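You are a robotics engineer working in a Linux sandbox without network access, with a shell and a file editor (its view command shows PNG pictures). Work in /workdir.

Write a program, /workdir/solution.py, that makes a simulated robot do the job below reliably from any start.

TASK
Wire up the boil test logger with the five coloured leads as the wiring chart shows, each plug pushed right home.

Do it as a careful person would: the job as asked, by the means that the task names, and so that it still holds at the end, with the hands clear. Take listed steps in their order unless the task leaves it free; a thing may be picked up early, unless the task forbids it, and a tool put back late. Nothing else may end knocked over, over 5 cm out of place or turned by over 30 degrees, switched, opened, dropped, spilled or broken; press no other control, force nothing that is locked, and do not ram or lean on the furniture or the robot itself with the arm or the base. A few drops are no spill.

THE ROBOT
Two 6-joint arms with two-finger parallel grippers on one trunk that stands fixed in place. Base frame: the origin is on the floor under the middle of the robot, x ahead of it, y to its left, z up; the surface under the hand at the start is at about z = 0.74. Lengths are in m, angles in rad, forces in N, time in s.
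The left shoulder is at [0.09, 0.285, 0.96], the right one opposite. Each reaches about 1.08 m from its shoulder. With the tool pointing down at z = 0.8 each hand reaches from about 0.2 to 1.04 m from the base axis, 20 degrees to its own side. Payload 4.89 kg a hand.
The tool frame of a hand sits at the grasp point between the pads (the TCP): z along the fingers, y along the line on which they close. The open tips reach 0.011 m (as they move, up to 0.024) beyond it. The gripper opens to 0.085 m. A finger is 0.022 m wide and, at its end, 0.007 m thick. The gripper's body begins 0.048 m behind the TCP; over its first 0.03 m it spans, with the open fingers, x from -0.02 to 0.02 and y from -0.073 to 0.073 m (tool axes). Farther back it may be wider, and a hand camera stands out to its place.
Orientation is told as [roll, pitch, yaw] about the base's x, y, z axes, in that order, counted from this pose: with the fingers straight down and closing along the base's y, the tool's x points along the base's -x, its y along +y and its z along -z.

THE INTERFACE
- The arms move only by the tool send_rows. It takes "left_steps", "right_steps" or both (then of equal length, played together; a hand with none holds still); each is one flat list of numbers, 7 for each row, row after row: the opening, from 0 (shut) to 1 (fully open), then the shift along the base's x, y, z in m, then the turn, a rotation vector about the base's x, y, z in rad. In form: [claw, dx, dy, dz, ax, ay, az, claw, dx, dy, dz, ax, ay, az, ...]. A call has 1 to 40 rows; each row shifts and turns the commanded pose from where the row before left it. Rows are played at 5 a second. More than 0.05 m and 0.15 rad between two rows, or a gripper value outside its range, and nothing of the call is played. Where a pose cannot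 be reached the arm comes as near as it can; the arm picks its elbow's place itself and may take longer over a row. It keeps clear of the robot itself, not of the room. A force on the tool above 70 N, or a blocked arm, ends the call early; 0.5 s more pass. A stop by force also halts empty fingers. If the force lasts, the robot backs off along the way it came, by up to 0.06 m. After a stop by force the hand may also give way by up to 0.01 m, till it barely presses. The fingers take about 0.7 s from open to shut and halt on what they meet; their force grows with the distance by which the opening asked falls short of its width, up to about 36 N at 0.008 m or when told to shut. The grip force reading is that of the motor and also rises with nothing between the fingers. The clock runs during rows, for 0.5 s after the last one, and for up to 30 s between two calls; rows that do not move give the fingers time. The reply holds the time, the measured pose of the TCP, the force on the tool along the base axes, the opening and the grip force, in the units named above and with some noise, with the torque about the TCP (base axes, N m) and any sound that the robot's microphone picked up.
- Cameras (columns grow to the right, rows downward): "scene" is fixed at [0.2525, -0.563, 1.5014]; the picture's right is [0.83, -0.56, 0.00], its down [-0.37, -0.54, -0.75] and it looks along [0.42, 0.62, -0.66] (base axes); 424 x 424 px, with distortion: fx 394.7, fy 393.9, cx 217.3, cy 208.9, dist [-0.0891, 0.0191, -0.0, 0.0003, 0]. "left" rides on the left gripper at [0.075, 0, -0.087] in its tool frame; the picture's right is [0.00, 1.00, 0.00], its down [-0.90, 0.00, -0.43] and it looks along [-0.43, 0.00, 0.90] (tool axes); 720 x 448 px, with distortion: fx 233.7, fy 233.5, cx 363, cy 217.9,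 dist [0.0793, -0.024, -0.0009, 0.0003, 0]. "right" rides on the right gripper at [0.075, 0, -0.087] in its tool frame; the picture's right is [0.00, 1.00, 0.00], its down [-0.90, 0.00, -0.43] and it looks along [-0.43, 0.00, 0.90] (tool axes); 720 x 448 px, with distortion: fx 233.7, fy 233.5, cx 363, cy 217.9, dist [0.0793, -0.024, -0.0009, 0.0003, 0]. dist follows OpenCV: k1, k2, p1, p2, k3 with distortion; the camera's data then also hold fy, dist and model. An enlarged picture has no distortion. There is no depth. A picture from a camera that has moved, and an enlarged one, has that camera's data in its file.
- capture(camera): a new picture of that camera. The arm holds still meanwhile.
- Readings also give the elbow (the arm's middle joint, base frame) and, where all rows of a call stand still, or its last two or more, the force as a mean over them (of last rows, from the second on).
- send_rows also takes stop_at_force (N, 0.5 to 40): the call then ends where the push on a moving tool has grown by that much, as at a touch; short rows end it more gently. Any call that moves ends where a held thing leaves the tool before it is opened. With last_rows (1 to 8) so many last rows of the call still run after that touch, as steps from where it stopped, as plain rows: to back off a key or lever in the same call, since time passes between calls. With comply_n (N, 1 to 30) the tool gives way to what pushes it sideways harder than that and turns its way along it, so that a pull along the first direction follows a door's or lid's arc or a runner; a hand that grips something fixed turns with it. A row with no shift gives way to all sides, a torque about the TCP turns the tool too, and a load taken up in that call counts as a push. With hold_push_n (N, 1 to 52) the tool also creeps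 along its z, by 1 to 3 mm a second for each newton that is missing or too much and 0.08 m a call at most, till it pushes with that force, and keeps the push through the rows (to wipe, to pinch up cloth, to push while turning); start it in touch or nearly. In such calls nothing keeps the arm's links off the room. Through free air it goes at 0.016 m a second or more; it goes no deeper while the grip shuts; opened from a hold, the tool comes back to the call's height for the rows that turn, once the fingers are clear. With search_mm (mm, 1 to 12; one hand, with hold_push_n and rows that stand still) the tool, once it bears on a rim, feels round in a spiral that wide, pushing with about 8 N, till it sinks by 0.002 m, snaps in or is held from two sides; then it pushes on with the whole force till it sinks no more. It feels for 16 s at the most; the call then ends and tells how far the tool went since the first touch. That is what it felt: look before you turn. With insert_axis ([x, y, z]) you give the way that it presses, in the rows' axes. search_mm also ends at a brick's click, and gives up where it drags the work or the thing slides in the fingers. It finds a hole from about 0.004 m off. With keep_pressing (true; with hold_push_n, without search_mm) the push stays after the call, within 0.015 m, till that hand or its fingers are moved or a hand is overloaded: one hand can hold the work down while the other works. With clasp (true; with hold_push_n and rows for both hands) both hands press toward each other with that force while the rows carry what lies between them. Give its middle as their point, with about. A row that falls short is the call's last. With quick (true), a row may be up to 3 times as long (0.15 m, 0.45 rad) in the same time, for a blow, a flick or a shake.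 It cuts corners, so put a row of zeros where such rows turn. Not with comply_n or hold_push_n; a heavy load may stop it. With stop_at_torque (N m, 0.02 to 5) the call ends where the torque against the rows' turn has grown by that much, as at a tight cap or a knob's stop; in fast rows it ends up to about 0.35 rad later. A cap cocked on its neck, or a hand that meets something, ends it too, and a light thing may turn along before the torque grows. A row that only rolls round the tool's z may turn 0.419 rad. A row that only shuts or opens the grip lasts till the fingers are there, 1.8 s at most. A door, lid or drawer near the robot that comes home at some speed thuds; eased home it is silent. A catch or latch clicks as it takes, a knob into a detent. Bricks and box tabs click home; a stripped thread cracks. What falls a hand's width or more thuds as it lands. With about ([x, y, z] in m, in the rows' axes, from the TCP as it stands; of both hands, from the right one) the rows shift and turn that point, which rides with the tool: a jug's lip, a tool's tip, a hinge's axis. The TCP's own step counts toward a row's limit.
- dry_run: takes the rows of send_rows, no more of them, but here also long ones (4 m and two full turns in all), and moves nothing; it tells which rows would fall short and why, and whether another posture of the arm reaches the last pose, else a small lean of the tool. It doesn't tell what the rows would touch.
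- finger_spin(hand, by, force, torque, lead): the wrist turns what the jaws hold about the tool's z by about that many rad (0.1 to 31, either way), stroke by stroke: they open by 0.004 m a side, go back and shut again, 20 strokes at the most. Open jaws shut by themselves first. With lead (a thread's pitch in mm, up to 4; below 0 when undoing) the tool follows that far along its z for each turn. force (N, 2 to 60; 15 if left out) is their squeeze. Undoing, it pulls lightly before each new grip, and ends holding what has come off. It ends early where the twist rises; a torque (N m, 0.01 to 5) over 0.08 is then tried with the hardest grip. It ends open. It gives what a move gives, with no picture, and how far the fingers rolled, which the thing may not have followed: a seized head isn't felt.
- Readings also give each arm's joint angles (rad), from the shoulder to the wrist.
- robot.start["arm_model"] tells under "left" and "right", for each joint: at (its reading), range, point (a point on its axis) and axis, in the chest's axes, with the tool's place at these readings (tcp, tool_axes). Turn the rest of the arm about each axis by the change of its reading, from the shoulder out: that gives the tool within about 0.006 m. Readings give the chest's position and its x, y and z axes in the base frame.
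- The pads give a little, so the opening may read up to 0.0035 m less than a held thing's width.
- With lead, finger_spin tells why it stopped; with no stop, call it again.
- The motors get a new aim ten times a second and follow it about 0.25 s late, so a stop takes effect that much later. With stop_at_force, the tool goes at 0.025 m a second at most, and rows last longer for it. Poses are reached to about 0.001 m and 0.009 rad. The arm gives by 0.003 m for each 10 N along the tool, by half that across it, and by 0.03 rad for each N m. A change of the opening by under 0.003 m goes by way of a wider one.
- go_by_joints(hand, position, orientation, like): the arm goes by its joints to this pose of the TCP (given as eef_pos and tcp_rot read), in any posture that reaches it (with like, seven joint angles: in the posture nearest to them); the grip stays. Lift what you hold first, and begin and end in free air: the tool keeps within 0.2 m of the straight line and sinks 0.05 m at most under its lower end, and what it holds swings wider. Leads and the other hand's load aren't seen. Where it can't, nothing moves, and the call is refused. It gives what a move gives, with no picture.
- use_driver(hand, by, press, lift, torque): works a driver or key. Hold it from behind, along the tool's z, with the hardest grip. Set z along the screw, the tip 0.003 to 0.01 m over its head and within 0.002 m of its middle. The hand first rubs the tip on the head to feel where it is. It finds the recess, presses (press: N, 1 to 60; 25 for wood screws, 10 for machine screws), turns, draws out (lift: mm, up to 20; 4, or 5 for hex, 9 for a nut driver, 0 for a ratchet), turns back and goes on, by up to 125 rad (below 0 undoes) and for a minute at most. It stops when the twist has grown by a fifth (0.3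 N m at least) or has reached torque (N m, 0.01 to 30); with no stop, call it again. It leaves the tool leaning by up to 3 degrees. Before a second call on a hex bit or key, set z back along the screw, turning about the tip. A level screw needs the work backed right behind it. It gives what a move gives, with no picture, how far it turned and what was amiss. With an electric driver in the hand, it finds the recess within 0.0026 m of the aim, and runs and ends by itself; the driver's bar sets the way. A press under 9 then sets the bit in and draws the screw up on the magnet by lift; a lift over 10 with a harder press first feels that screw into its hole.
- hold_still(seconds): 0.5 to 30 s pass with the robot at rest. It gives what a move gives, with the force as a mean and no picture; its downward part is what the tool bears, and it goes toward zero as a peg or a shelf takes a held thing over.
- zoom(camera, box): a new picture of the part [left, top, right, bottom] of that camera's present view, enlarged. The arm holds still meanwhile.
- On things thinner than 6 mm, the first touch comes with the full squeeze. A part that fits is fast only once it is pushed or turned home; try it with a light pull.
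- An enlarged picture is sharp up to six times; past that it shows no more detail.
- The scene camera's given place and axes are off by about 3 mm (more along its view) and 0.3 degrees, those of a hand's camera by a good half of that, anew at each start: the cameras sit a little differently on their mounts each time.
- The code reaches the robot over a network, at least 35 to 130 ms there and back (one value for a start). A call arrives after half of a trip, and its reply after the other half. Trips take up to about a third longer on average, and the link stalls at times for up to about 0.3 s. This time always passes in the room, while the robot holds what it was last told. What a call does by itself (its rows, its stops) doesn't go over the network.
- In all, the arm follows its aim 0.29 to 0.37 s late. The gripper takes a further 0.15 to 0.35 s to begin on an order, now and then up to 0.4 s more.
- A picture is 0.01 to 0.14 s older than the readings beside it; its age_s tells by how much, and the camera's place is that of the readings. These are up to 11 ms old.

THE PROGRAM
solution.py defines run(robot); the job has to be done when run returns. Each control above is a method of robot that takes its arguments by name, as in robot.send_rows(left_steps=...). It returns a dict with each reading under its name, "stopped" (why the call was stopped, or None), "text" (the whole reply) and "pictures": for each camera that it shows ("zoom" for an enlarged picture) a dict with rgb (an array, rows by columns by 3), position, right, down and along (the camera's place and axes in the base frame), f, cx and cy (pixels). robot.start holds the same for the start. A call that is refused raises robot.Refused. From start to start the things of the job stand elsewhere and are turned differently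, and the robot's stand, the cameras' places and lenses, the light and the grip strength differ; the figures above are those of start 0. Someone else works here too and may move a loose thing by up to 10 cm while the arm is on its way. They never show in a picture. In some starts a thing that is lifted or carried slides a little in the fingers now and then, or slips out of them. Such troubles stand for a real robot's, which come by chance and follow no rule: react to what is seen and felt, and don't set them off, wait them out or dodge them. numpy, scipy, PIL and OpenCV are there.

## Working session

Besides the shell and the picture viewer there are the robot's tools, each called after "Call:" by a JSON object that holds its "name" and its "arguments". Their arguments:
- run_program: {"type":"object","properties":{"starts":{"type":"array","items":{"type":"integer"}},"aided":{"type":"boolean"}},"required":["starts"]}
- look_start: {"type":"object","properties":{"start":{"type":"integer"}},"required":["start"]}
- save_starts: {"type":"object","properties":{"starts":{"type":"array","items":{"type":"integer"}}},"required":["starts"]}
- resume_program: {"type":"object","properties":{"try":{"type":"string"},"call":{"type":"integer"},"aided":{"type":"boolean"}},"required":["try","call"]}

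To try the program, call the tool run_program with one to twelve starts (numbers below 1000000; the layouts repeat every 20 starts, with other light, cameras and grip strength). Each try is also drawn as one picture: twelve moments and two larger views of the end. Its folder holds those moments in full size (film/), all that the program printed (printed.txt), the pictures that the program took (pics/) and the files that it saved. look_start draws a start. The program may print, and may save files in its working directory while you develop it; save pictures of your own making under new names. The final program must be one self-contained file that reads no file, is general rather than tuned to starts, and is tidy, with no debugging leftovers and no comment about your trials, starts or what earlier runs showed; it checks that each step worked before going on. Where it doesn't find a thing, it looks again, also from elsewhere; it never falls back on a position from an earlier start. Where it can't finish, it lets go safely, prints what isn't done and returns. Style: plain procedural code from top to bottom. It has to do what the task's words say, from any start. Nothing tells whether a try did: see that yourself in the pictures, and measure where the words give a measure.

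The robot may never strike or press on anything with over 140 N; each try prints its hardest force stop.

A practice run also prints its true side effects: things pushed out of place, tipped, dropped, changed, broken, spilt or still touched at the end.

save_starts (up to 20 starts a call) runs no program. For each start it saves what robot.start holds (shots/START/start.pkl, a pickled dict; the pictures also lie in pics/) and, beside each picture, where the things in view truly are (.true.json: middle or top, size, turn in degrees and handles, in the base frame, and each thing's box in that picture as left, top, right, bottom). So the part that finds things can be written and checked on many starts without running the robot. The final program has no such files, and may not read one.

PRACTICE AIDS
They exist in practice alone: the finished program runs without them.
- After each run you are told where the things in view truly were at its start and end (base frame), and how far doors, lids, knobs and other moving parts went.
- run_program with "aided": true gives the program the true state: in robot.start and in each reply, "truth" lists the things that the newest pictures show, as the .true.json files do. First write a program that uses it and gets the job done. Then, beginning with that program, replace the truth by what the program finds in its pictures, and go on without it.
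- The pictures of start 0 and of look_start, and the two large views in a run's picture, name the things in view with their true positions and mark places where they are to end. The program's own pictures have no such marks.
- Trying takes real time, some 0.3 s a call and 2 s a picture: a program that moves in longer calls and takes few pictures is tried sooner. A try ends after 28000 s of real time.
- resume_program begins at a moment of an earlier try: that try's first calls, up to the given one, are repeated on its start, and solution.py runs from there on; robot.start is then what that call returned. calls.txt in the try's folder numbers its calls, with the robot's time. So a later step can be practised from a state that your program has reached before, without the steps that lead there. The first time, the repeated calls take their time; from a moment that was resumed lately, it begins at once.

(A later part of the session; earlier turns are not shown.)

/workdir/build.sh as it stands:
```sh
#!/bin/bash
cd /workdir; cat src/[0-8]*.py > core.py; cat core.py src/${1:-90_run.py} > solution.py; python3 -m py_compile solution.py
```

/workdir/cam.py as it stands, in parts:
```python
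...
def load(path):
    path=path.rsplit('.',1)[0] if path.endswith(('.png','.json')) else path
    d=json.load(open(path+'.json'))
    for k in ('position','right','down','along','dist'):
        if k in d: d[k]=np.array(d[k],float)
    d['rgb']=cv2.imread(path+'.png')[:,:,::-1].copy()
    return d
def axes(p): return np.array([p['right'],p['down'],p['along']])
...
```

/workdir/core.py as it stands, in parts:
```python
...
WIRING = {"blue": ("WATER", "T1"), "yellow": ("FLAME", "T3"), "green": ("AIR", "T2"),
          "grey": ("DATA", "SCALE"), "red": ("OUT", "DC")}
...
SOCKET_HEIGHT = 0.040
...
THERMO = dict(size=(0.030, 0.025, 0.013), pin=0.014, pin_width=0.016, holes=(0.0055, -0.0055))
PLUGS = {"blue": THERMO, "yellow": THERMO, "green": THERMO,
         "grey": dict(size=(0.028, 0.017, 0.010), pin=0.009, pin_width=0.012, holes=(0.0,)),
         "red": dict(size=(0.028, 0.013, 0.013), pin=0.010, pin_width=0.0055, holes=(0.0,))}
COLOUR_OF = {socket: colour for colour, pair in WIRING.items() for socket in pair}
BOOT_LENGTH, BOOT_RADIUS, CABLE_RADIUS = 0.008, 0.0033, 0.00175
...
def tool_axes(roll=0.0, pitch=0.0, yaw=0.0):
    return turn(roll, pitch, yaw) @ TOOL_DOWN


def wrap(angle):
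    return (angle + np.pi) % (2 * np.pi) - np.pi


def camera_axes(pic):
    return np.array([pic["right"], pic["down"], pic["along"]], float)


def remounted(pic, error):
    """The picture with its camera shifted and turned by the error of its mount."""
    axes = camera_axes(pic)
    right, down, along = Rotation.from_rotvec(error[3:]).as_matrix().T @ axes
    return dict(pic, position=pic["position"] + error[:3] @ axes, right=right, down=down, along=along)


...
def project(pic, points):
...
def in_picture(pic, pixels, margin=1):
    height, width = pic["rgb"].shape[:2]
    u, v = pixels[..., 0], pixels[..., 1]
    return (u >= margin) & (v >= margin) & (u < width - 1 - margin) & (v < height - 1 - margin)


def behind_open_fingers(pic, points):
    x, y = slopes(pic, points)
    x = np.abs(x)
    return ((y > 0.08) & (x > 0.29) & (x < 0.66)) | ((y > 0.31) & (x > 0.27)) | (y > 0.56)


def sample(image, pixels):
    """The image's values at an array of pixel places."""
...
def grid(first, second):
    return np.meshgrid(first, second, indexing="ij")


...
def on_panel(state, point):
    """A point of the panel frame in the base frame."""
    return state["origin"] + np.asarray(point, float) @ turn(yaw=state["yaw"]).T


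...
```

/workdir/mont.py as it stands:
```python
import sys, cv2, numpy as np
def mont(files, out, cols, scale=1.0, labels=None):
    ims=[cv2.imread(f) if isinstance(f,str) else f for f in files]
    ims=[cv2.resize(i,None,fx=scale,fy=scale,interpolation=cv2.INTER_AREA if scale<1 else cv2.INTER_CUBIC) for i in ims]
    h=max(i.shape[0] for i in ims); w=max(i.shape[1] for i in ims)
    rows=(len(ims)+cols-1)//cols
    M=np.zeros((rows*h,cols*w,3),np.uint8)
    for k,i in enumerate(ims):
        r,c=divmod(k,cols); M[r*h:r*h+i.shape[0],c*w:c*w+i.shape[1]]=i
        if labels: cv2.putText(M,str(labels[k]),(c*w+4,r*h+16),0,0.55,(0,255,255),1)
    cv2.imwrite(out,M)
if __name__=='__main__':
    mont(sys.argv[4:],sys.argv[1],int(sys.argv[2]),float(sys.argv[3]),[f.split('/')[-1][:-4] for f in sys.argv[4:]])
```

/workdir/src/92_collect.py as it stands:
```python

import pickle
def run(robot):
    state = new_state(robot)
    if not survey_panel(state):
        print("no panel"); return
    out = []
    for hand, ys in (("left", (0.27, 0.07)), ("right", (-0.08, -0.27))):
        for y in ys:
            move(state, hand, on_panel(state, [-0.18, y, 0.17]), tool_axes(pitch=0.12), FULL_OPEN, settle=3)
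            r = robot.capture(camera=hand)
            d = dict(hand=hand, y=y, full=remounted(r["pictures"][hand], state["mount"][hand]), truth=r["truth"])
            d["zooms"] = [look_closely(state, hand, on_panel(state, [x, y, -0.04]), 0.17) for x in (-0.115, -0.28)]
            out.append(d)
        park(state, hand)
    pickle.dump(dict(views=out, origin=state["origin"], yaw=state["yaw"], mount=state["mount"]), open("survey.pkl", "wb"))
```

View /workdir/v/a.png

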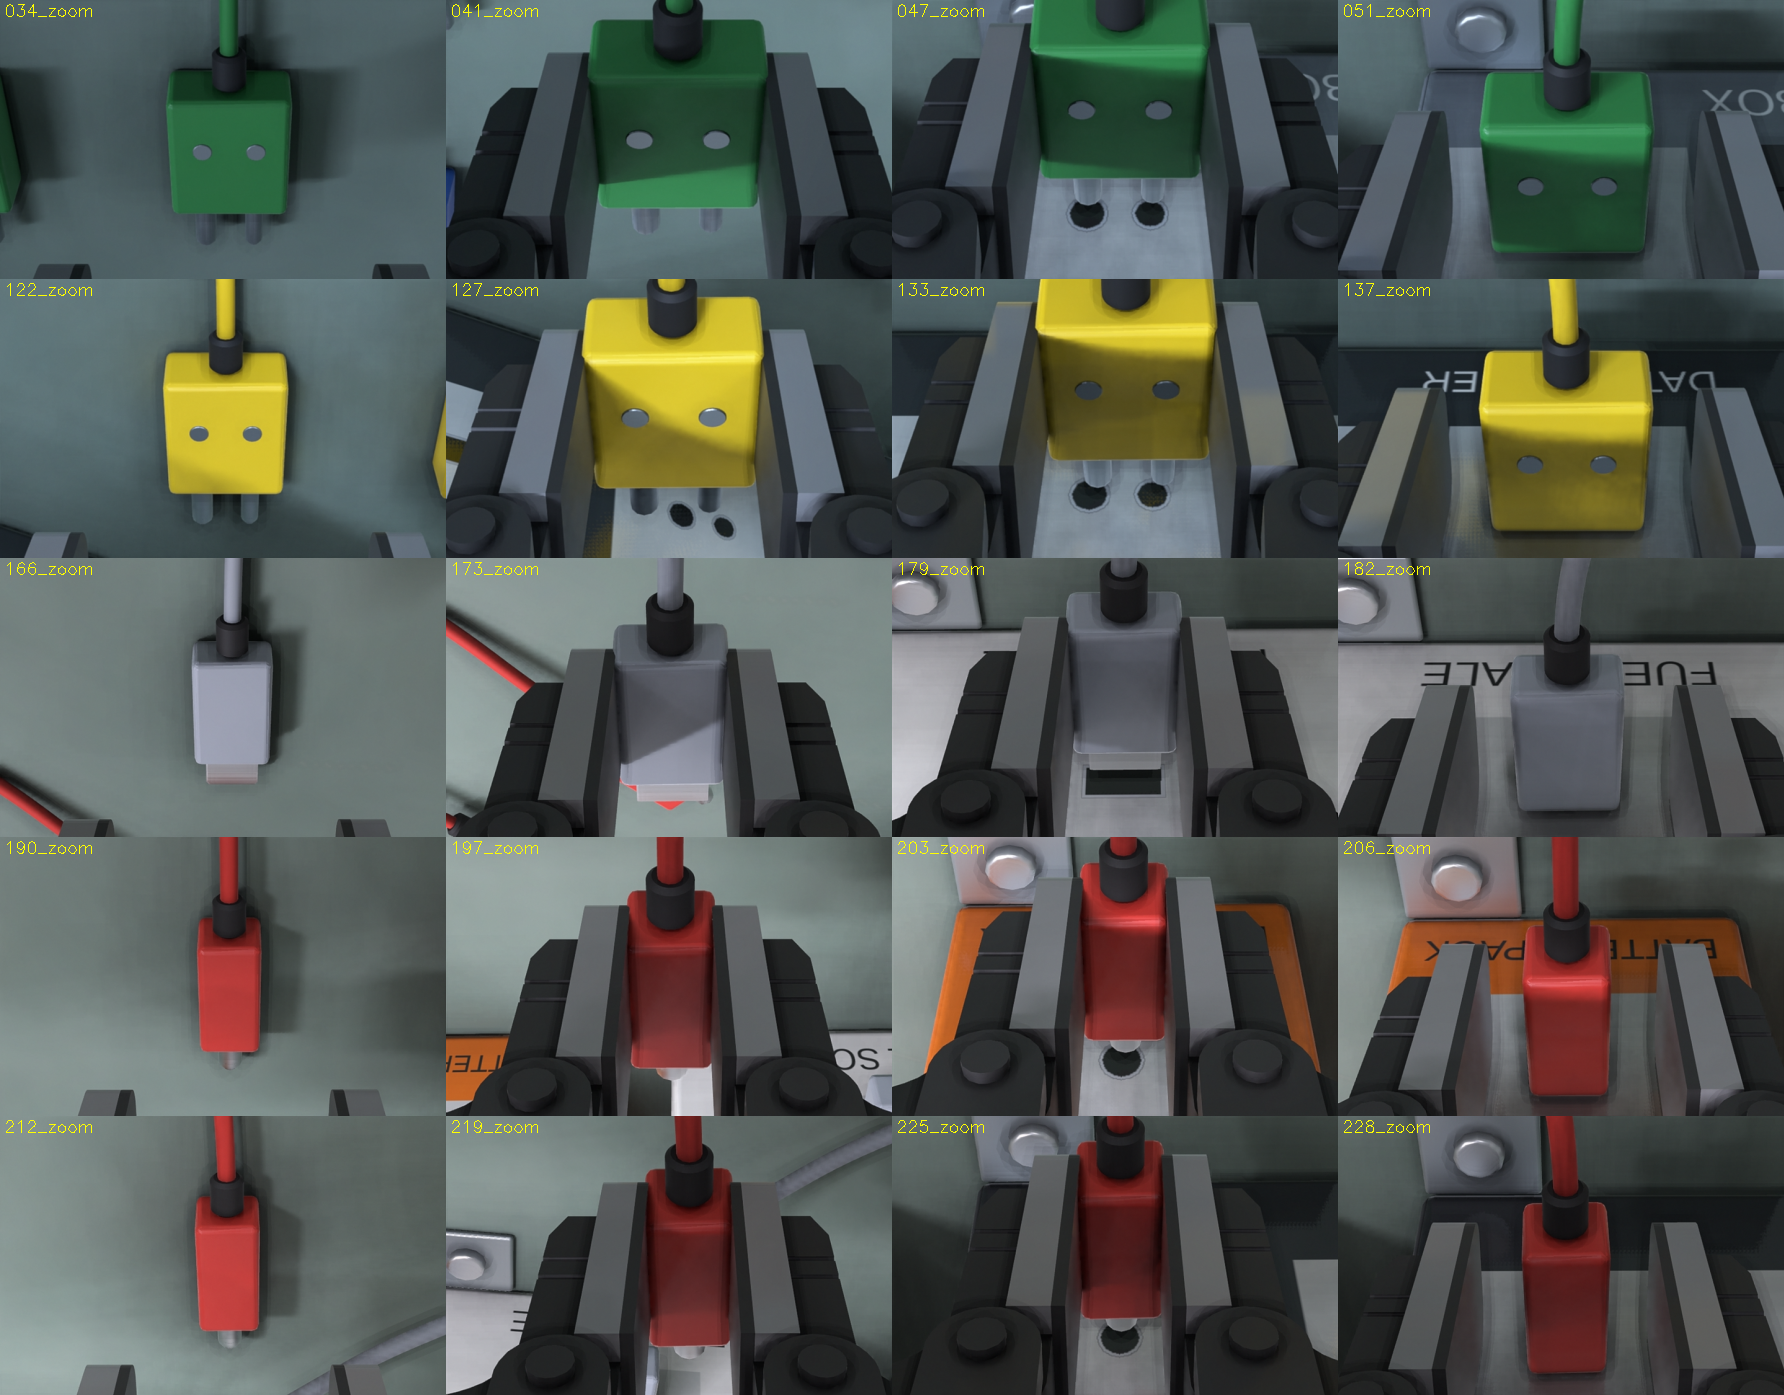

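```bash
cd /workdir && cat >> src/20_geom.py <<'EOF'


def rays(pic, pixels):
    """The unit directions of pixels of an enlarged picture."""
    flat = np.stack([(pixels[..., 0] - pic["cx"]) / pic["f"], (pixels[..., 1] - pic["cy"]) / pic["f"],
                     np.ones(pixels.shape[:-1])], -1)
    return flat @ camera_axes(pic) / np.linalg.norm(flat, axis=-1, keepdims=True)
EOF
cat > src/50_plugs.py <<'EOF'


# ---------------------------------------------------------------- finding the plugs

def shades(pic, blur=1.0):
    """Per pixel: the logarithms of red over green, of blue over green, and of green."""
    red, green, blue = np.log(cv2.GaussianBlur(pic["rgb"].astype(np.float32), (0, 0), blur) + 3).transpose(2, 0, 1)
    return np.stack([red - green, blue - green, green], -1)


def bench_shade(state, pic):
    """The shade of the bench in this picture; None if it shows too little of it."""
    x, y = grid(np.arange(-0.45, -0.025, 0.004), np.arange(-0.5, 0.5, 0.004))
    points = on_panel(state, np.stack([x, y, 0 * x - SOCKET_HEIGHT], -1))
    pixels = project(pic, points)
    seen = in_picture(pic, pixels) & ~behind_open_fingers(pic, points)
    return np.median(sample(shades(pic), pixels[seen]), axis=0) if seen.sum() > 100 else None


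def colour_maps(shade):
    """From shades counted from the bench's: how much each pixel looks like each lead, and like a black boot."""
    maps = {}
    for colour, tint in TINTS.items():
        along = shade[..., :2] @ np.array(tint) / np.dot(tint, tint)
        across = np.abs(shade[..., :2] @ np.array([tint[1], -tint[0]])) / np.dot(tint, tint)
        if colour == "grey":
            maps[colour] = np.clip((along - 0.35) / 0.4, 0, 1) * (along < 2.2) * (across < 0.55) * (shade[..., 2] > -0.6)
        else:
            maps[colour] = np.clip((along - 0.2) / 0.3, 0, 1) * (across < 0.5 * along)
    plain = np.hypot(shade[..., 0] - 0.1, shade[..., 1] - 0.08) < 0.25
    maps["boot"] = np.clip((-shade[..., 2] - 0.4) / 0.35, 0, 1) * plain
    return {name: values.astype(np.float32) for name, values in maps.items()}


def top_view(state, pic, x, y, height):
    """The colour maps over a grid of the panel frame, at a height above the bench; 0 where the bench is not seen."""
    points = on_panel(state, np.stack([x, y, 0 * x + height - SOCKET_HEIGHT], -1))
    pixels = project(pic, points)
    seen = in_picture(pic, pixels) & ~behind_open_fingers(pic, points) & (x < -0.002)
    shade = sample(shades(pic), pixels) - bench_shade(state, pic)
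    bench = (seen & (np.hypot(shade[..., 0], shade[..., 1]) < 0.06)).astype(np.float32)
    reach = 0.012 / abs(x[1, 0] - x[0, 0])
    shade[..., 2] -= cv2.GaussianBlur(shade[..., 2] * bench, (0, 0), reach) / (cv2.GaussianBlur(bench, (0, 0), reach) + 0.01)
    return {name: values * seen for name, values in colour_maps(shade).items()}, seen


def plug_stencils(colour, yaw, pitch):
    """Weights, each summing to 1, of a lying plug's body, of the bench round it, of its boot and of its cable."""
    length, width, _ = PLUGS[colour]["size"]
    x, y = grid(*[np.arange(-26, 27) * pitch] * 2)
    along, across = x * np.cos(yaw) + y * np.sin(yaw), np.abs(y * np.cos(yaw) - x * np.sin(yaw))
    outside = np.maximum(np.abs(along) - length / 2, across - width / 2)
    behind = -along - length / 2
    parts = [outside < -0.0005, (outside > 0.003) & (outside < 0.007) & ((behind < 0) | (across > 0.005)),
             (behind > 0.002) & (behind < BOOT_LENGTH - 0.0005) & (across < 0.0025),
             (behind > BOOT_LENGTH + 0.001) & (behind < BOOT_LENGTH + 0.008) & (across < 0.002)]
    return [(part / part.sum()).astype(np.float32) for part in parts]


def spot_plugs(state, pic):
    """The plugs that lie on the bench in an enlarged picture, each with a score of about 1 at best."""
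    pitch = 0.00125
    x, y = grid(np.arange(-0.5, 0.03, pitch), np.arange(-0.6, 0.6, pitch))
    inside = in_picture(pic, project(pic, on_panel(state, np.stack([x, y, 0 * x - SOCKET_HEIGHT], -1))))
    part = np.ix_(inside.any(1), inside.any(0))
    x, y = x[part], y[part]
    maps, _ = top_view(state, pic, x, y, 0.006)
    yaws = np.linspace(-np.pi, np.pi, 48, endpoint=False)
    found = []
    for colour in WIRING:
        own = maps[colour]
        others = np.max([maps[name] for name in WIRING if name != colour], axis=0)
        scores = []
        for yaw in yaws:
            body, round_it, boot, cable = plug_stencils(colour, yaw, pitch)
            filled = cv2.filter2D(own + 0.6 * others * (1 - own), -1, body, borderType=cv2.BORDER_CONSTANT)
            ends = cv2.filter2D(own, -1, 0.1 * cable - 0.7 * round_it + 0.3 * body, borderType=cv2.BORDER_CONSTANT)
            scores.append(0.4 * filled + ends + 0.2 * cv2.filter2D(maps["boot"], -1, boot, borderType=cv2.BORDER_CONSTANT))
        best, which = np.max(scores, axis=0), np.argmax(scores, axis=0)
        while best.max() > 0.45:
            cell = np.unravel_index(best.argmax(), best.shape)
            at = on_panel(state, [x[cell], y[cell], PLUGS[colour]["size"][2] / 2 - SOCKET_HEIGHT])
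            found.append(dict(colour=colour, at=at, yaw=wrap(yaws[which[cell]] + state["yaw"]), score=float(best[cell])))
            best[np.hypot(x - x[cell], y - y[cell]) < 0.9 * PLUGS[colour]["size"][1]] = 0
    return found
EOF
python3 - <<'EOF'
import re
s=open('/workdir/src/10_head.py').read()
if 'TINTS' not in s:
    s=s.replace('COLOUR_OF =','''# The leads' colours against the bench: logarithms of red over green and of blue over green.
TINTS = {"blue": (-0.45, 0.72), "yellow": (0.29, -1.41), "green": (-0.68, -0.53), "grey": (0.07, 0.13), "red": (1.21, -0.02)}
COLOUR_OF =''')
open('/workdir/src/10_head.py','w').write(s)
EOF
./build.sh 92_collect.py; cat > t7.py <<'EOF'
from core import *
import pickle,time
good=[];bad=[];miss=[]
for s in range(20,40):
    d=pickle.load(open(f'data/survey{s}.pkl','rb'))
    st=dict(origin=d['origin'],yaw=d['yaw'])
    T={}
    for v in d['views']:
        for t in (v['truth']['things'] if isinstance(v['truth'],dict) else v['truth']):
            if 'plug' in t['name']:
                h=np.radians(t['yaw']+90); e=np.array([np.cos(h),np.sin(h),0]); col=t['name'].split()[0]; k=PLUGS[col]
                c=np.array(t['centre'])-(k['pin']-0.008)/2*e
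                T[(col,round(c[0],2),round(c[1],2))]=(col,c,h)
    T=list(T.values()); best=np.zeros(len(T))
    t0=time.time()
    for vi,v in enumerate(d['views']):
        for zi,p in enumerate(v['zooms']):
            for f in spot_plugs(st,p):
                ds=[np.linalg.norm(f['at'][:2]-c[:2]) if col==f['colour'] else 9 for col,c,h in T]; i=int(np.argmin(ds))
                if ds[i]<0.012:
                    good.append((s,f['colour'],f['score'],ds[i],abs(wrap(f['yaw']-T[i][2]))))
                    if f['score']>best[i]: best[i]=f['score']; T[i]=T[i]; bi=good[-1]; miss.append((s,i,bi))
                else: bad.append((s,vi,zi,f['colour'],round(f['score'],2),np.round(f['at'][:2]-d['origin'][:2],3).tolist(),round(ds[i],3)))
    print(s,len(T),np.round(best,2),round(time.time()-t0,1))
B={}
for s,i,b in miss: B[(s,i)]=b
a=np.array([b[2:] for b in B.values()]); print(np.percentile(a,[0,5,50,95,100],axis=0).round(3))
print(len(bad)); bad.sort(key=lambda b:-b[4])
for b in bad[:15]: print(b)
EOF
python3 t7.py
```

```text
20 10 [0.91 0.9  0.55 0.91 0.93 0.9  0.91 0.97 0.99 1.  ] 19.9
21 10 [0.71 0.93 0.95 0.86 0.95 0.93 0.92 0.9  0.97 0.97] 18.0
22 10 [0.9  0.93 0.79 0.92 0.92 0.91 0.93 0.92 0.94 0.96] 18.1
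23 10 [0.93 0.93 0.98 0.96 0.93 0.91 0.94 0.93 0.98 0.98] 18.7
24 10 [0.   0.92 0.97 0.74 0.94 0.94 0.94 0.93 0.98 0.96] 18.5
25 10 [0.92 0.92 0.96 0.96 0.92 0.93 0.91 0.8  0.97 0.98] 18.7
26 10 [0.93 0.93 0.93 0.93 0.93 0.92 0.88 0.86 0.97 0.97] 18.4
27 10 [0.9  0.91 0.94 0.93 0.92 0.94 0.9  0.91 0.96 0.94] 19.0
28 10 [0.88 0.89 0.96 0.89 0.92 0.92 0.89 0.91 0.95 0.96] 19.7
29 10 [0.71 0.9  0.98 0.96 0.9  0.94 0.93 0.7  0.98 0.99] 19.4
30 10 [0.95 0.93 0.96 0.97 0.91 0.92 0.89 0.91 0.98 0.97] 19.4
31 10 [0.95 0.96 0.92 0.84 0.96 0.95 0.91 0.89 0.98 0.98] 19.7
32 10 [0.91 0.91 0.9  0.94 0.96 0.95 0.93 0.96 0.93 0.97] 19.8
33 10 [0.94 0.95 0.96 0.97 0.91 0.91 0.89 0.89 0.98 0.97] 18.3
34 10 [0.92 0.94 0.96 0.95 0.95 0.95 0.91 0.92 0.96 0.96] 17.4
35 10 [0.95 0.95 0.96 0.96 0.9  0.93 0.97 0.93 0.97 0.98] 19.2
36 10 [0.94 0.95 0.97 0.97 0.91 0.92 0.93 0.9  0.98 0.97] 18.6
37 10 [0.91 0.93 0.98 0.98 0.87 0.89 0.9  0.94 0.94 0.97] 18.5
38 10 [0.89 0.91 0.94 0.85 0.95 0.95 0.92 0.93 0.97 0.92] 18.5
39 10 [0.83 0.91 0.94 0.92 0.91 0.96 0.89 0.88 0.98 0.97] 18.0
[[5.480e-01 0.000e+00 0.000e+00]
 [8.590e-01 1.000e-03 9.000e-03]
 [9.320e-01 2.000e-03 3.400e-02]
 [9.810e-01 4.000e-03 8.700e-02]
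 [9.990e-01 8.000e-03 3.063e+00]]
233
(38, 2, 0, 'grey', 0.68, [-0.016, -0.13], np.float64(0.033))
(31, 0, 0, 'grey', 0.62, [-0.015, 0.199], np.float64(0.289))
(22, 0, 0, 'grey', 0.61, [-0.015, 0.196], np.float64(0.287))
(23, 2, 0, 'grey', 0.61, [-0.014, -0.127], np.float64(0.075))
(25, 0, 0, 'grey', 0.61, [-0.015, 0.199], np.float64(0.325))
(26, 0, 0, 'grey', 0.61, [-0.015, 0.196], np.float64(0.3))
(27, 0, 0, 'grey', 0.61, [-0.014, 0.199], np.float64(0.277))
(28, 0, 0, 'grey', 0.61, [-0.015, 0.2], np.float64(0.359))
(29, 0, 0, 'grey', 0.61, [-0.015, 0.2], np.float64(0.329))
(33, 0, 0, 'grey', 0.61, [-0.014, 0.199], np.float64(0.282))
(34, 0, 0, 'grey', 0.61, [-0.015, 0.199], np.float64(0.334))
(35, 0, 0, 'grey', 0.61, [-0.014, 0.197], np.float64(0.29))
(20, 0, 0, 'grey', 0.6, [-0.015, 0.2], np.float64(0.333))
(20, 2, 0, 'grey', 0.6, [-0.014, -0.127], np.float64(0.124))
(23, 0, 0, 'grey', 0.6, [-0.014, 0.2], np.float64(0.387))
```

```bash
cd /workdir && cat > t8.py <<'EOF'
from core import *
import pickle
from mont import mont
ims=[]
for s,vi,zi in ((20,2,0),(24,0,0),(21,1,0),(29,2,0),(38,2,0),(29,1,0)):
    d=pickle.load(open(f'data/survey{s}.pkl','rb')); st=dict(origin=d['origin'],yaw=d['yaw'])
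    v=d['views'][vi]; p=v['zooms'][zi]
    x,y=grid(0.02-np.arange(0,0.26,0.0007),v['y']+0.2-np.arange(0,0.4,0.0007))
    maps,seen=top_view(st,p,x,y,0.006)
    im=sample(p['rgb'],project(p,on_panel(st,np.stack([x,y,0*x-0.034],-1))))[:,:,::-1].copy()
    m=np.zeros(x.shape+(3,))+60*seen[...,None]
    for c,bgr in dict(blue=(255,0,0),green=(0,255,0),yellow=(0,255,255),red=(0,0,255),grey=(255,255,255),boot=(255,0,255)).items(): m+=maps[c][...,None]*(np.array(bgr)-m)
    m=m.astype(np.uint8)
    for f in spot_plugs(st,p):
        q=(f['at']-d['origin']); u=np.array([(v['y']+0.2-q[1])/0.0007,(0.02-q[0])/0.0007]); e=-np.array([np.sin(f['yaw']),np.cos(f['yaw'])])
        cv2.arrowedLine(im,tuple(u.astype(int)),tuple((u+35*e).astype(int)),(255,255,255),1); cv2.putText(im,f"{f['score']:.2f}",tuple(u.astype(int)+12),0,0.45,(255,255,255),1)
    ims+=[im,m]
mont(ims,'v/a.png',4,0.85)
EOF
python3 t8.py
```

```text
(no output)
```

View /workdir/v/a.png

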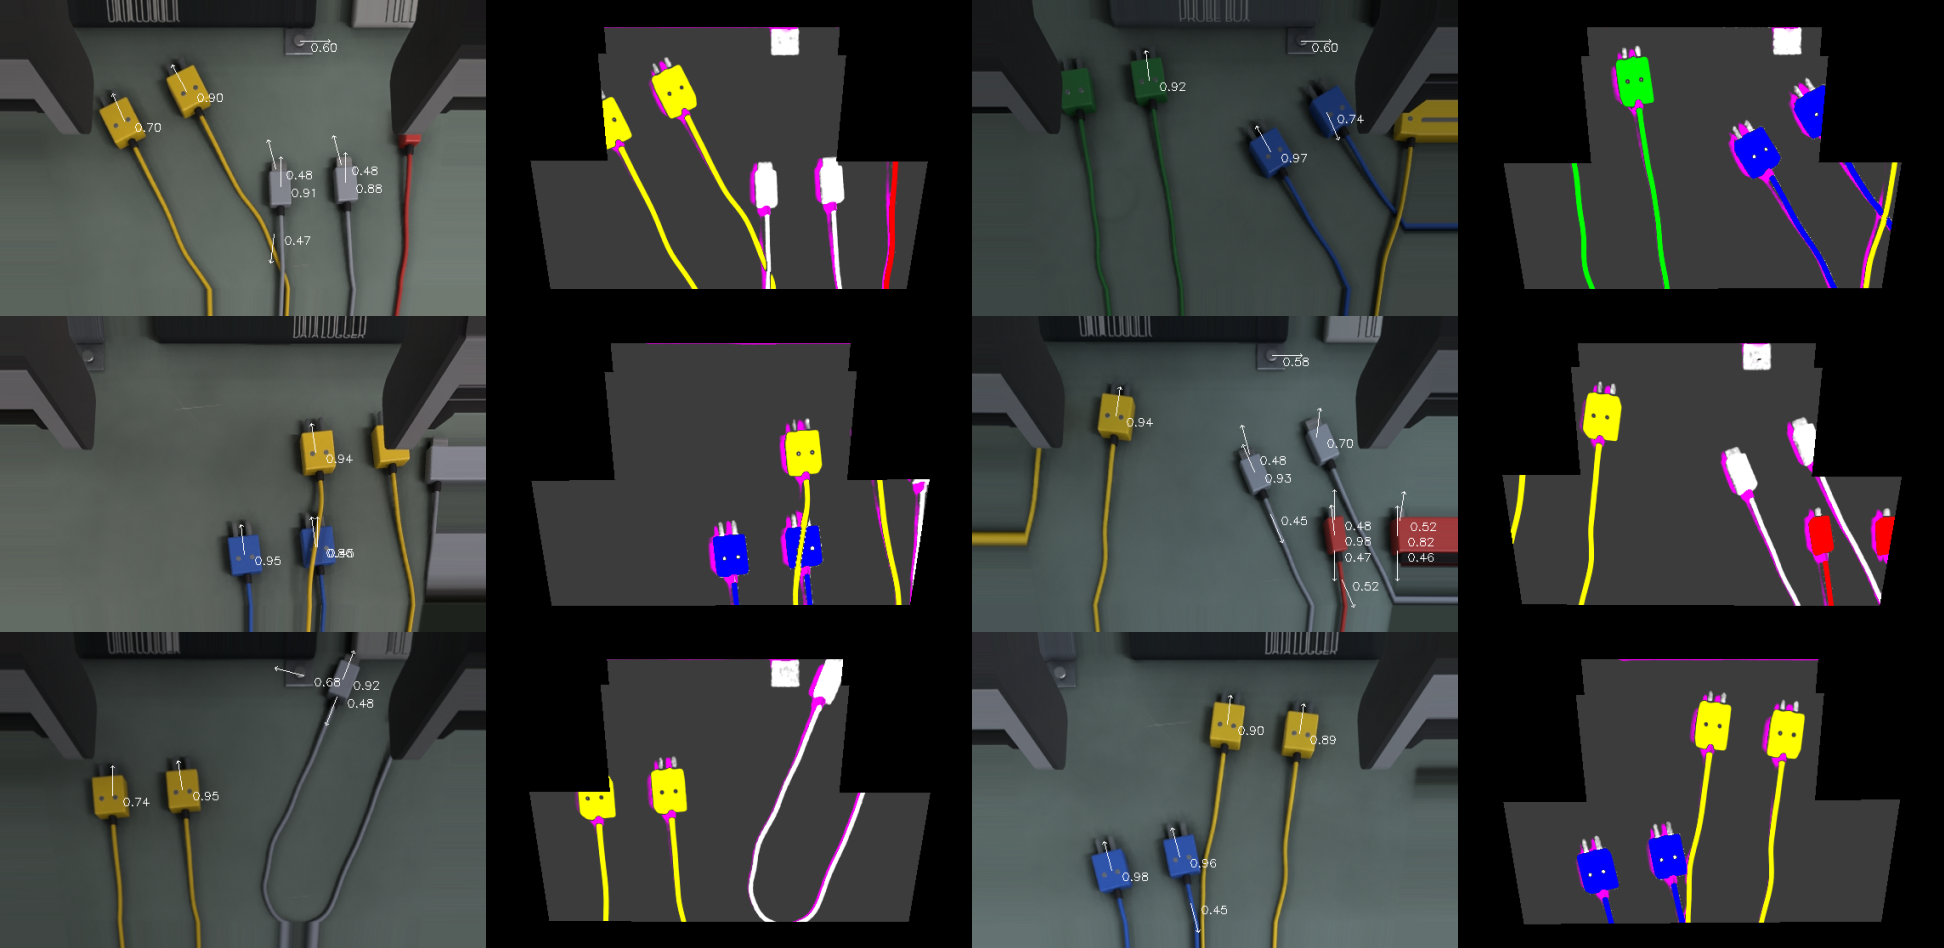

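```bash
cd /workdir && ls runs/007_start4/pics/*zoom.png | wc -l; cat > t9.py <<'EOF'
from core import *
import cam,glob
from mont import mont
ims=[]
z4=sorted(glob.glob('runs/007_start4/pics/*zoom.png'))
for f in ['runs/007_start0/pics/%s_zoom.png'%n for n in (166,173,179,182)]+z4[24:28]:
    p=cam.load(f); s=shades(p,2.0)
    ims.append((p['rgb'][:,150:570,::-1], s[:,150:570]))
out=[i[0] for i in ims]
for ch in (0,1):
    out+=[cv2.applyColorMap(np.clip((i[1][...,ch]+0.15)/0.35*255,0,255).astype(np.uint8),cv2.COLORMAP_JET) for i in ims]
mont(out,'v/a.png',8,0.55)
EOF
python3 t9.py
```

```text
40
```

View /workdir/v/a.png

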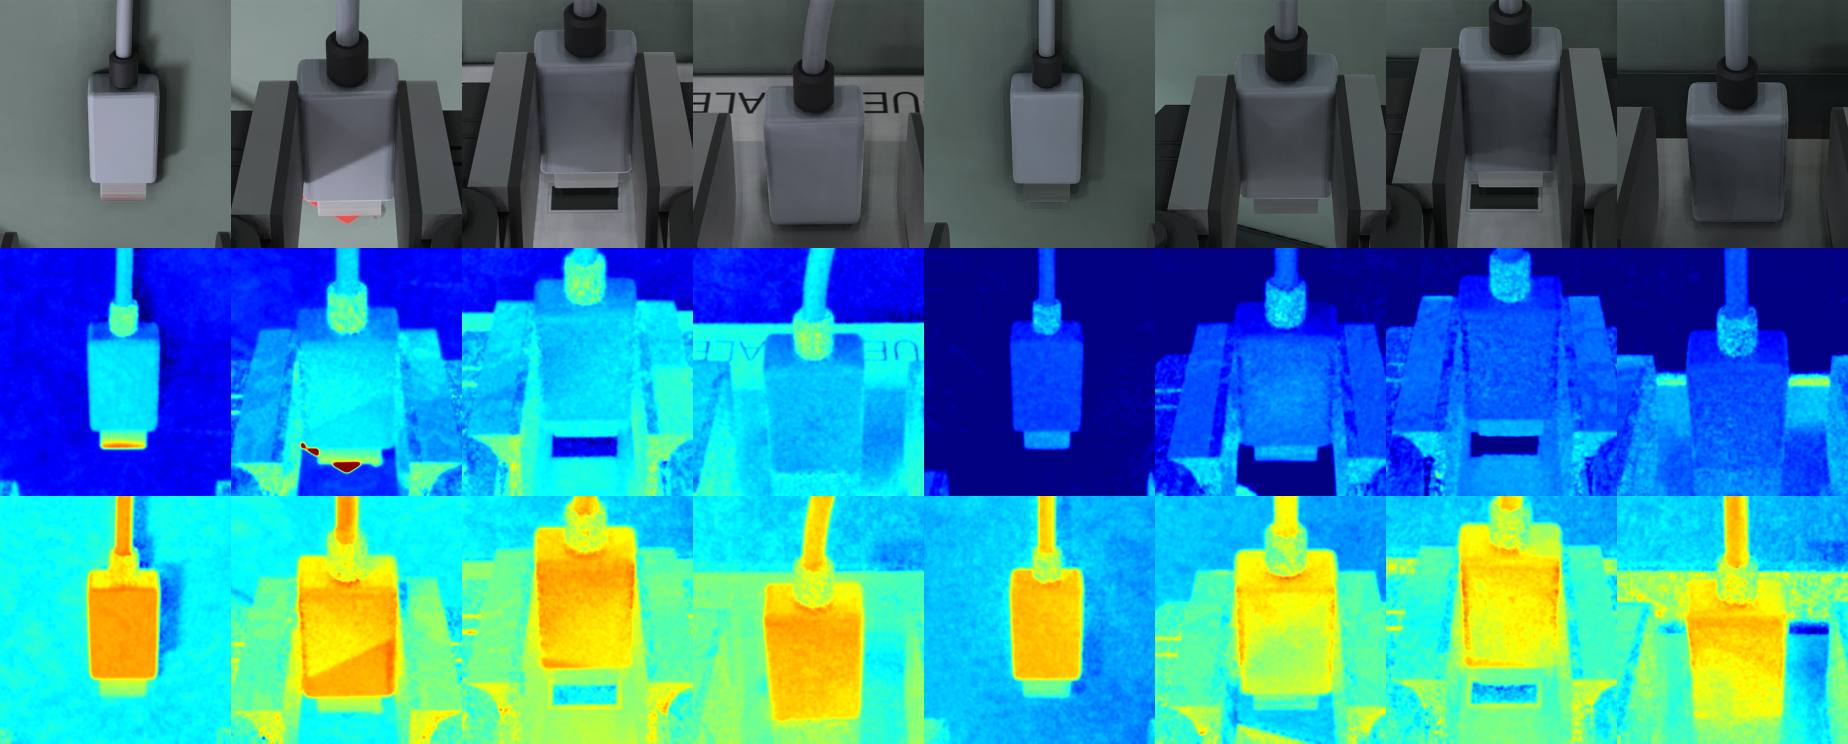

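```bash
cd /workdir && python3 - <<'EOF'
import pickle,json,numpy as np
s=pickle.load(open('shots/0/start.pkl','rb'))
print([ (np.round(j['range'],2).tolist()) for j in s['arm_model']['left']['joints']] if 'joints' in s['arm_model']['left'] else s['arm_model']['left'])
L=json.load(open('runs/007_start0/log.json'))
T=L[0]['truth']; print(type(T)); print([t for t in (T['things'] if isinstance(T,dict) else T)][:3])
print([ (t['name'],t.get('centre'),t.get('size')) for t in (T['things'] if isinstance(T,dict) else T) if 'plug' not in t['name'] and 'lead' not in t['name']])
EOF
head -12 runs/007_start0/printed.txt; sed -n 30,52p runs/007_start0/calls.txt | cut -c1-200; cat runs/007_start0/pics/041_zoom.json
```

```text
{'at': [-0.22078, 0.00785, 0.0, 1.72264, 1.73049, 1.5708, -0.22078], 'range': [[-2.96706, 2.96706], [-1.65806, 1.95477], [0.0, 0.0], [0.03491, 2.86234], [-1.15192, 4.76475], [-2.96706, 2.96706], [-3.05433, 3.05433]], 'point': [[0.06, 0.42, 0.0], [0.0902, 0.2853, 0.0], [0.0902, 0.2853, 0.0], [0.0648, 0.4139, 0.425], [0.4424, 0.4986, 0.3626], [0.4702, 0.3747, 0.3626], [0.5678, 0.3966, 0.2626]], 'axis': [[0.0, 0.0, -1.0], [-0.2189, 0.9757, 0.0], [0.0, 0.0, 0.0], [-0.2189, 0.9757, 0.0], [0.2189, -0.9757, 0.0], [0.9757, 0.2189, -0.0001], [0.0001, 0.0001, 1.0]], 'slides': [False, False, False, False, False, False, False], 'tcp': [0.5678, 0.3966, 0.1206], 'tool_axes': [[-1.0, 0.0, 0.0001], [0.0, 1.0, -0.0001], [-0.0001, -0.0001, -1.0]]}
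<class 'list'>
[{'name': 'green lead', 'centre': [0.463, 0.368, 0.743], 'corners': [[0.385, 0.372, 0.742], [0.544, 0.309, 0.746], [0.563, 0.365, 0.746], [0.401, 0.411, 0.742]], 'top_z': 0.747}, {'name': 'green plug', 'centre': [0.586, 0.357, 0.746], 'size': [0.025, 0.013, 0.052], 'yaw': -109.0, 'tilt': 90, 'foot_top_z': [0.74, 0.753]}, {'name': 'green plug', 'centre': [0.566, 0.301, 0.746], 'size': [0.025, 0.013, 0.052], 'yaw': -109.0, 'tilt': 90, 'foot_top_z': [0.74, 0.753]}]
[]
panel at [ 0.739  0.077 -0.001], likeness 0.77
fit [0.7403 0.0807 0.7801] -0.0006 [ 1.6 -1.2  1.  -1.9 -0.4 -1.1] [ 2.3  3.2 -2.7  0.9  3.9  1.5] [3, 4, 3, 4, 4, 3, 4, 3, 3, 2] 0.24
fit [0.7403 0.0807 0.7801] -0.0006 [ 1.6 -1.2  1.  -1.9 -0.4 -1.1] [ 2.3  3.2 -2.7  0.9  3.9  1.5] [3, 4, 3, 4, 4, 3, 4, 3, 3, 2] 0.24
green [([0.583, 0.358, 0.746], -19, 90), ([0.563, 0.302, 0.746], -19, 90)]
  grip 0.025 [-0.3  0.5  0.5] [-0.4  0.4  0.8] held [-0.0297  0.      0.0301]
  AIR trim 0.6 depth 13.6 of 14.0 F [ 0.5 -0.4 -1.6] 0.025 None
green [([0.563, 0.302, 0.746], -19, 90)]
  grip 0.025 [1.4 0.2 1. ] [-0.1  0.3  4.6] held [-0.0291  0.      0.03  ]
  T2 trim 0.3 depth 9.9 of 14.0 F [-1.3 -2.3 -2.8] 0.0246 None
blue [([0.654, 0.25, 0.746], -29, 90), ([0.624, 0.198, 0.746], -30, 90)]
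  grip 0.0249 [-0.5 -0.4 -0.5] [-0.4 -0.4  0.3] held [-0.0302  0.      0.0284]
  T1 trim 0.3 depth 13.5 of 14.0 F [-1.5 -0.4 -1.5] 0.0249 None
30 47.2 s send_rows
31 49.5 s send_rows
32 51.6 s send_rows
33 51.6 s zoom
34 54.7 s send_rows
35 55.8 s send_rows
36 56.9 s send_rows
37 58.0 s send_rows
38 58.1 s zoom
39 62.5 s send_rows
40 64.6 s send_rows
41 64.6 s zoom
42 65.9 s send_rows
43 68.2 s send_rows
44 68.3 s capture
45 70.6 s send_rows
46 70.6 s zoom
47 72.1 s send_rows
48 73.2 s send_rows
49 74.9 s send_rows
50 77.2 s send_rows
51 79.3 s send_rows
52 79.3 s zoom
{"position": [0.4772, 0.3951, 0.8961], "right": [0.3275, 0.9448, 0.003], "down": [0.7238, -0.2529, 0.642], "along": [0.6074, -0.2081, -0.7666], "f": 1408.8, "cx": 383.8, "cy": -51.0, "age_s": 0.044}
```

```bash
cd /workdir && cat > src/55_fit.py <<'EOF'


def body_gap(colour, at, axes, pic, pixels):
    """How far the rays of these pixels pass outside a plug's body; below 0 where they go through it."""
    edges = [[1, 0, 0], [0, 1, 0], [0, 0, 1], [1, 1, 0], [1, -1, 0], [1, 0, 1], [1, 0, -1], [0, 1, 1], [0, 1, -1]]
    normals = np.cross((rays(pic, pixels) @ axes)[..., None, :], edges)
    normals /= np.linalg.norm(normals, axis=-1, keepdims=True) + 1e-9
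    core = np.array(PLUGS[colour]["size"]) / 2 - ROUNDING
    return (np.abs(normals @ ((pic["position"] - at) @ axes)) - np.abs(normals) @ core).max(-1) - ROUNDING


def colour_picture(pic, colour):
    """About 1 where a close picture shows the colour, and less elsewhere."""
    shade = shades(pic, 1.5) - pic["bench"]
    if colour != "grey":
        return colour_maps(shade)[colour]
    return (np.clip(shade[..., 1] / 0.07, -0.5, 2.2) * (np.hypot(shade[..., 0], shade[..., 1]) < 0.3)).astype(np.float32)


def outline_edges(colour, at, axes, pic, likeness, reach):
    """The pixels where the colour ends, within reach of the expected outline; and how many places were searched."""
    size = np.array(PLUGS[colour]["size"])
    scale = pic["f"] / np.linalg.norm(at - pic["position"])
    corners = np.array(list(itertools.product((-0.5, 0.5), repeat=3))) * (size - ROUNDING / 2)
    hull = cv2.convexHull(project(pic, at + corners @ axes.T).astype(np.float32))[:, 0]
    places, normals = [], []
    for start, end in zip(hull, np.roll(hull, -1, 0)):
        length = np.linalg.norm(end - start)
        for share in np.arange(0.001 * scale, length - 0.001 * scale, 0.0007 * scale) / max(length, 1):
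            places.append(start + share * (end - start))
            normals.append(np.array([end[1] - start[1], start[0] - end[0]]) / length)
    places, normals = np.reshape(places, (-1, 2)), np.reshape(normals, (-1, 2))
    boot = project(pic, at - np.outer(size[0] / 2 + np.linspace(0, 0.012, 7), axes[:, 0]))
    clear = np.linalg.norm(places[:, None] - boot, axis=-1).min(1) > (BOOT_RADIUS + 0.0007) * scale
    keep = clear & in_picture(pic, places, 3)
    if not keep.any():
        return np.zeros((0, 2)), 1
    offsets = np.arange(-reach - 0.0005, reach + 0.0005, 0.00005) * scale
    lines = places[keep, None] + offsets[:, None] * normals[keep, None]
    fall = -20 * ndimage.gaussian_filter1d(sample(likeness, lines), 5, axis=1, order=1, mode="nearest")
    steepest = fall[:, 10:-10].argmax(1) + 10
    return lines[np.arange(len(lines)), steepest][fall[:, 10:-10].max(1) > 0.35], int(clear.sum())


def fit_plug(colour, at, axes, pics, spread, reach=0.004):
    """Fits a plug's pose to its outline in the pictures, from a guess that is good to spread (shifts and turns
    in the plug's frame). Gives the pose and the share of the outline that agrees with it."""
    likenesses = [colour_picture(pic, colour) for pic in pics]

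    def pose(values):
        change = values * spread
        return at + axes @ change[:3], axes @ Rotation.from_rotvec(change[3:]).as_matrix()

    def gaps(values):
        return np.concatenate([body_gap(colour, *pose(values), pic, pixels) for pic, (pixels, _) in zip(pics, edges)])

    def residuals(values):
        misses = gaps(values) / tolerance
        return np.r_[np.sign(misses) * np.sqrt(np.log1p(misses ** 2)) * tolerance / 0.0004, values]

    values = np.zeros(6)
    for search in (reach, reach * 0.7, 0.002, 0.001, 0.0008):
        tolerance = search / 5
        edges = [outline_edges(colour, *pose(values), pic, likeness, search) for pic, likeness in zip(pics, likenesses)]
        values = least_squares(residuals, values, diff_step=None, max_nfev=15).x
    return *pose(values), (np.abs(gaps(values)) < 0.0004).sum() / sum(count for _, count in edges)
EOF
sed -i 's/^BOOT_LENGTH, BOOT_RADIUS, CABLE_RADIUS = .*/BOOT_LENGTH, BOOT_RADIUS, CABLE_RADIUS, ROUNDING = 0.008, 0.0033, 0.00175, 0.0012/' src/10_head.py; ./build.sh 92_collect.py
cat > t10.py <<'EOF'
from core import *
import core,cam,glob,json,re,time,sys
from mont import mont
if len(sys.argv)>1: core.ROUNDING=float(sys.argv[1])
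ims=[]
for run in ('007_start0','007_start4'):
    L=json.load(open(f'runs/{run}/log.json')); txt=open(f'runs/{run}/printed.txt').read()
    mounts={l['hand']:np.array(l['mount']) for l in L}; st=dict(origin=np.array(L[0]['origin']),yaw=L[0]['yaw'])
    zs=sorted(glob.glob(f'runs/{run}/pics/*zoom.png'))
    items=re.findall(r'(\w+) \[\(.*\n  grip (\S+) .*held \[(.*)\]\n  (\w+) trim',txt)
    for i,(col,w,held,sock) in enumerate(items):
        hand='left' if PLUGS[col] is THERMO else 'right'; k=PLUGS[col]
        P=[cam.load(f) for f in zs[4*i:4*i+4]]
        b=bench_shade(st,P[0]); tip=np.array(held.split(),float)
        out=[]
        for j in (1,2):
            raw=P[j]; A=camera_axes(raw); Ct=np.array([[0,1,0],[-.9,0,-.43],[-.43,0,.9]]); Ct/=np.linalg.norm(Ct,axis=1,keepdims=True)
            T=A.T@Ct; t=raw['position']-T@np.array([.075,0,-.087])
            p=dict(remounted(raw,mounts[hand]),bench=b)
            ax=T@tool_axes(0,-0.25,0).T; at=t+T@tip-ax[:,0]*(k['size'][0]/2+k['pin'])
            t0=time.time()
            a2,x2,q=fit_plug(col,at,ax,[p],np.array([.003,.002,.003,.001,.1,.001]))
            a3,x3,q3=fit_plug(col,at,ax,[p],np.array([.003,.002,.0001,.001,.003,.001]))
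            out.append(f"{np.round((a2-at)@ax*1e3,1)} {Rotation.from_matrix(ax.T@x2).as_rotvec()[1]:+.3f} q{q:.2f} | {np.round((a3-at)@ax*1e3,1)[:2]} q{q3:.2f}")
            if run[-1]=='4' and j==2 and i in (0,4,6,7,8,9):
                im=p['rgb'][:,:,::-1].copy(); px=np.stack(np.meshgrid(np.arange(im.shape[1]),np.arange(im.shape[0])),-1).astype(float)
                g=body_gap(col,a2,x2,p,px); im[np.abs(g)<0.00006]=(255,0,255)
                for u in outline_edges(col,a2,x2,p,colour_picture(p,col),0.001)[0]: cv2.circle(im,tuple(np.round(u).astype(int)),1,(255,255,255),-1)
                ims.append(im[:,120:600])
        print(run[-1],col[:4],*out,sep='  ')
print(time.time()-t0)
mont(ims,'v/a.png',3,1)
EOF
python3 t10.py
```

```text
0  gree  [ 2.1  0.7 -2.2] -0.006 q0.99 | [-0.1  0.6] q0.60  [ 1.3  0.6 -2.4] -0.062 q0.79 | [-1.3  0.4] q0.53
0  gree  [ 6.3  0.6 -0.9] -0.001 q0.99 | [5.3 0.6] q1.00  [ 5.9  0.6 -0.8] +0.007 q1.00 | [5.1 0.6] q1.00
0  blue  [ 1.9  0.6 -1.8] -0.008 q0.96 | [0.1 0.6] q0.82  [ 0.5  0.6 -1.2] -0.016 q0.79 | [-0.9  0.7] q0.74
0  blue  [ 1.4  0.6 -1.8] -0.003 q0.94 | [-0.4  0.5] q0.73  [ 0.3  0.6 -1.9] -0.055 q0.74 | [-1.6  0.9] q0.61
0  yell  [ 1.3  0.7 -1.8] -0.004 q0.99 | [-0.6  0.5] q0.83  [ 0.8  0.6 -2.1] -0.059 q0.77 | [-1.4  0.4] q0.58
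0  yell  [ 4.5  0.6 -2.4] -0.005 q0.93 | [2.  0.3] q0.52  [ 4.6  0.6 -2.6] -0.015 q0.82 | [0.9 1.1] q0.53
0  grey  [ 2.9  1.3 -1.7] -0.003 q0.95 | [0.8 1.3] q0.86  [ 2.7  1.4 -1.7] -0.003 q0.87 | [0.7 1.3] q0.78
0  red  [ 1.9  1.3 -0.5] +0.016 q0.89 | [1.1 1.3] q0.87  [ 1.3  1.2 -0.1] +0.017 q0.75 | [1.1 1.2] q0.74
0  red  [1.8 1.3 0.3] +0.019 q0.92 | [2.1 1.3] q0.91  [1.2 1.2 0.9] +0.025 q0.69 | [2.1 1.3] q0.72
4  gree  [ 1.1  0.6 -2.2] -0.046 q0.83 | [-1.3  0.9] q0.56  [ 1.3  0.6 -2.5] -0.045 q0.74 | [-1.5  0.3] q0.50
4  gree  [ 3.5  0.6 -2.6] -0.007 q0.99 | [1.  0.3] q0.51  [ 2.4  0.5 -2.1] -0.042 q0.79 | [-0.   0.8] q0.53
4  blue  [ 1.   0.6 -1.4] +0.008 q0.88 | [-0.3  0.7] q0.65  [-3.1  0.3 -0.8] +0.067 q0.27 | [-5.1  0.2] q0.27
4  blue  [ 2.   0.5 -1.8] -0.003 q0.99 | [0.3 0.5] q0.69  [ 1.3  0.6 -2. ] -0.071 q0.77 | [-0.5  0.5] q0.62
4  yell  [ 1.4  0.6 -1.9] -0.074 q0.82 | [-0.1  0.5] q0.65  [ 1.3  0.5 -1.9] -0.055 q0.75 | [-0.5  0.4] q0.64
4  yell  [ 6.1  0.6 -1.9] +0.140 q0.59 | [-0.7  0.7] q0.28  [ 5.1  0.6 -0.6] -0.008 q0.60 | [4.4 0.6] q0.60
4  grey  [2.4 0.9 0.8] -0.207 q0.68 | [1.8 0.8] q0.85  [-0.1  1.4  3.3] -0.159 q0.59 | [1.7 0.9] q0.77
4  grey  [ 2.1  0.6 -0.6] +0.012 q0.78 | [1.4 0.6] q0.78  [1.6 0.6 1.4] -0.194 q0.64 | [1.2 0.7] q0.87
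4  red  [1.9 0.7 0.1] +0.015 q0.87 | [1.8 0.7] q0.89  [1.1 0.7 0.8] +0.023 q0.79 | [1.9 0.7] q0.81
4  red  [1.8 0.7 0.5] +0.019 q0.87 | [2.3 0.7] q0.89  [1.1 0.7 1.1] +0.026 q0.70 | [2.3 0.7] q0.68
0.4228980541229248
```

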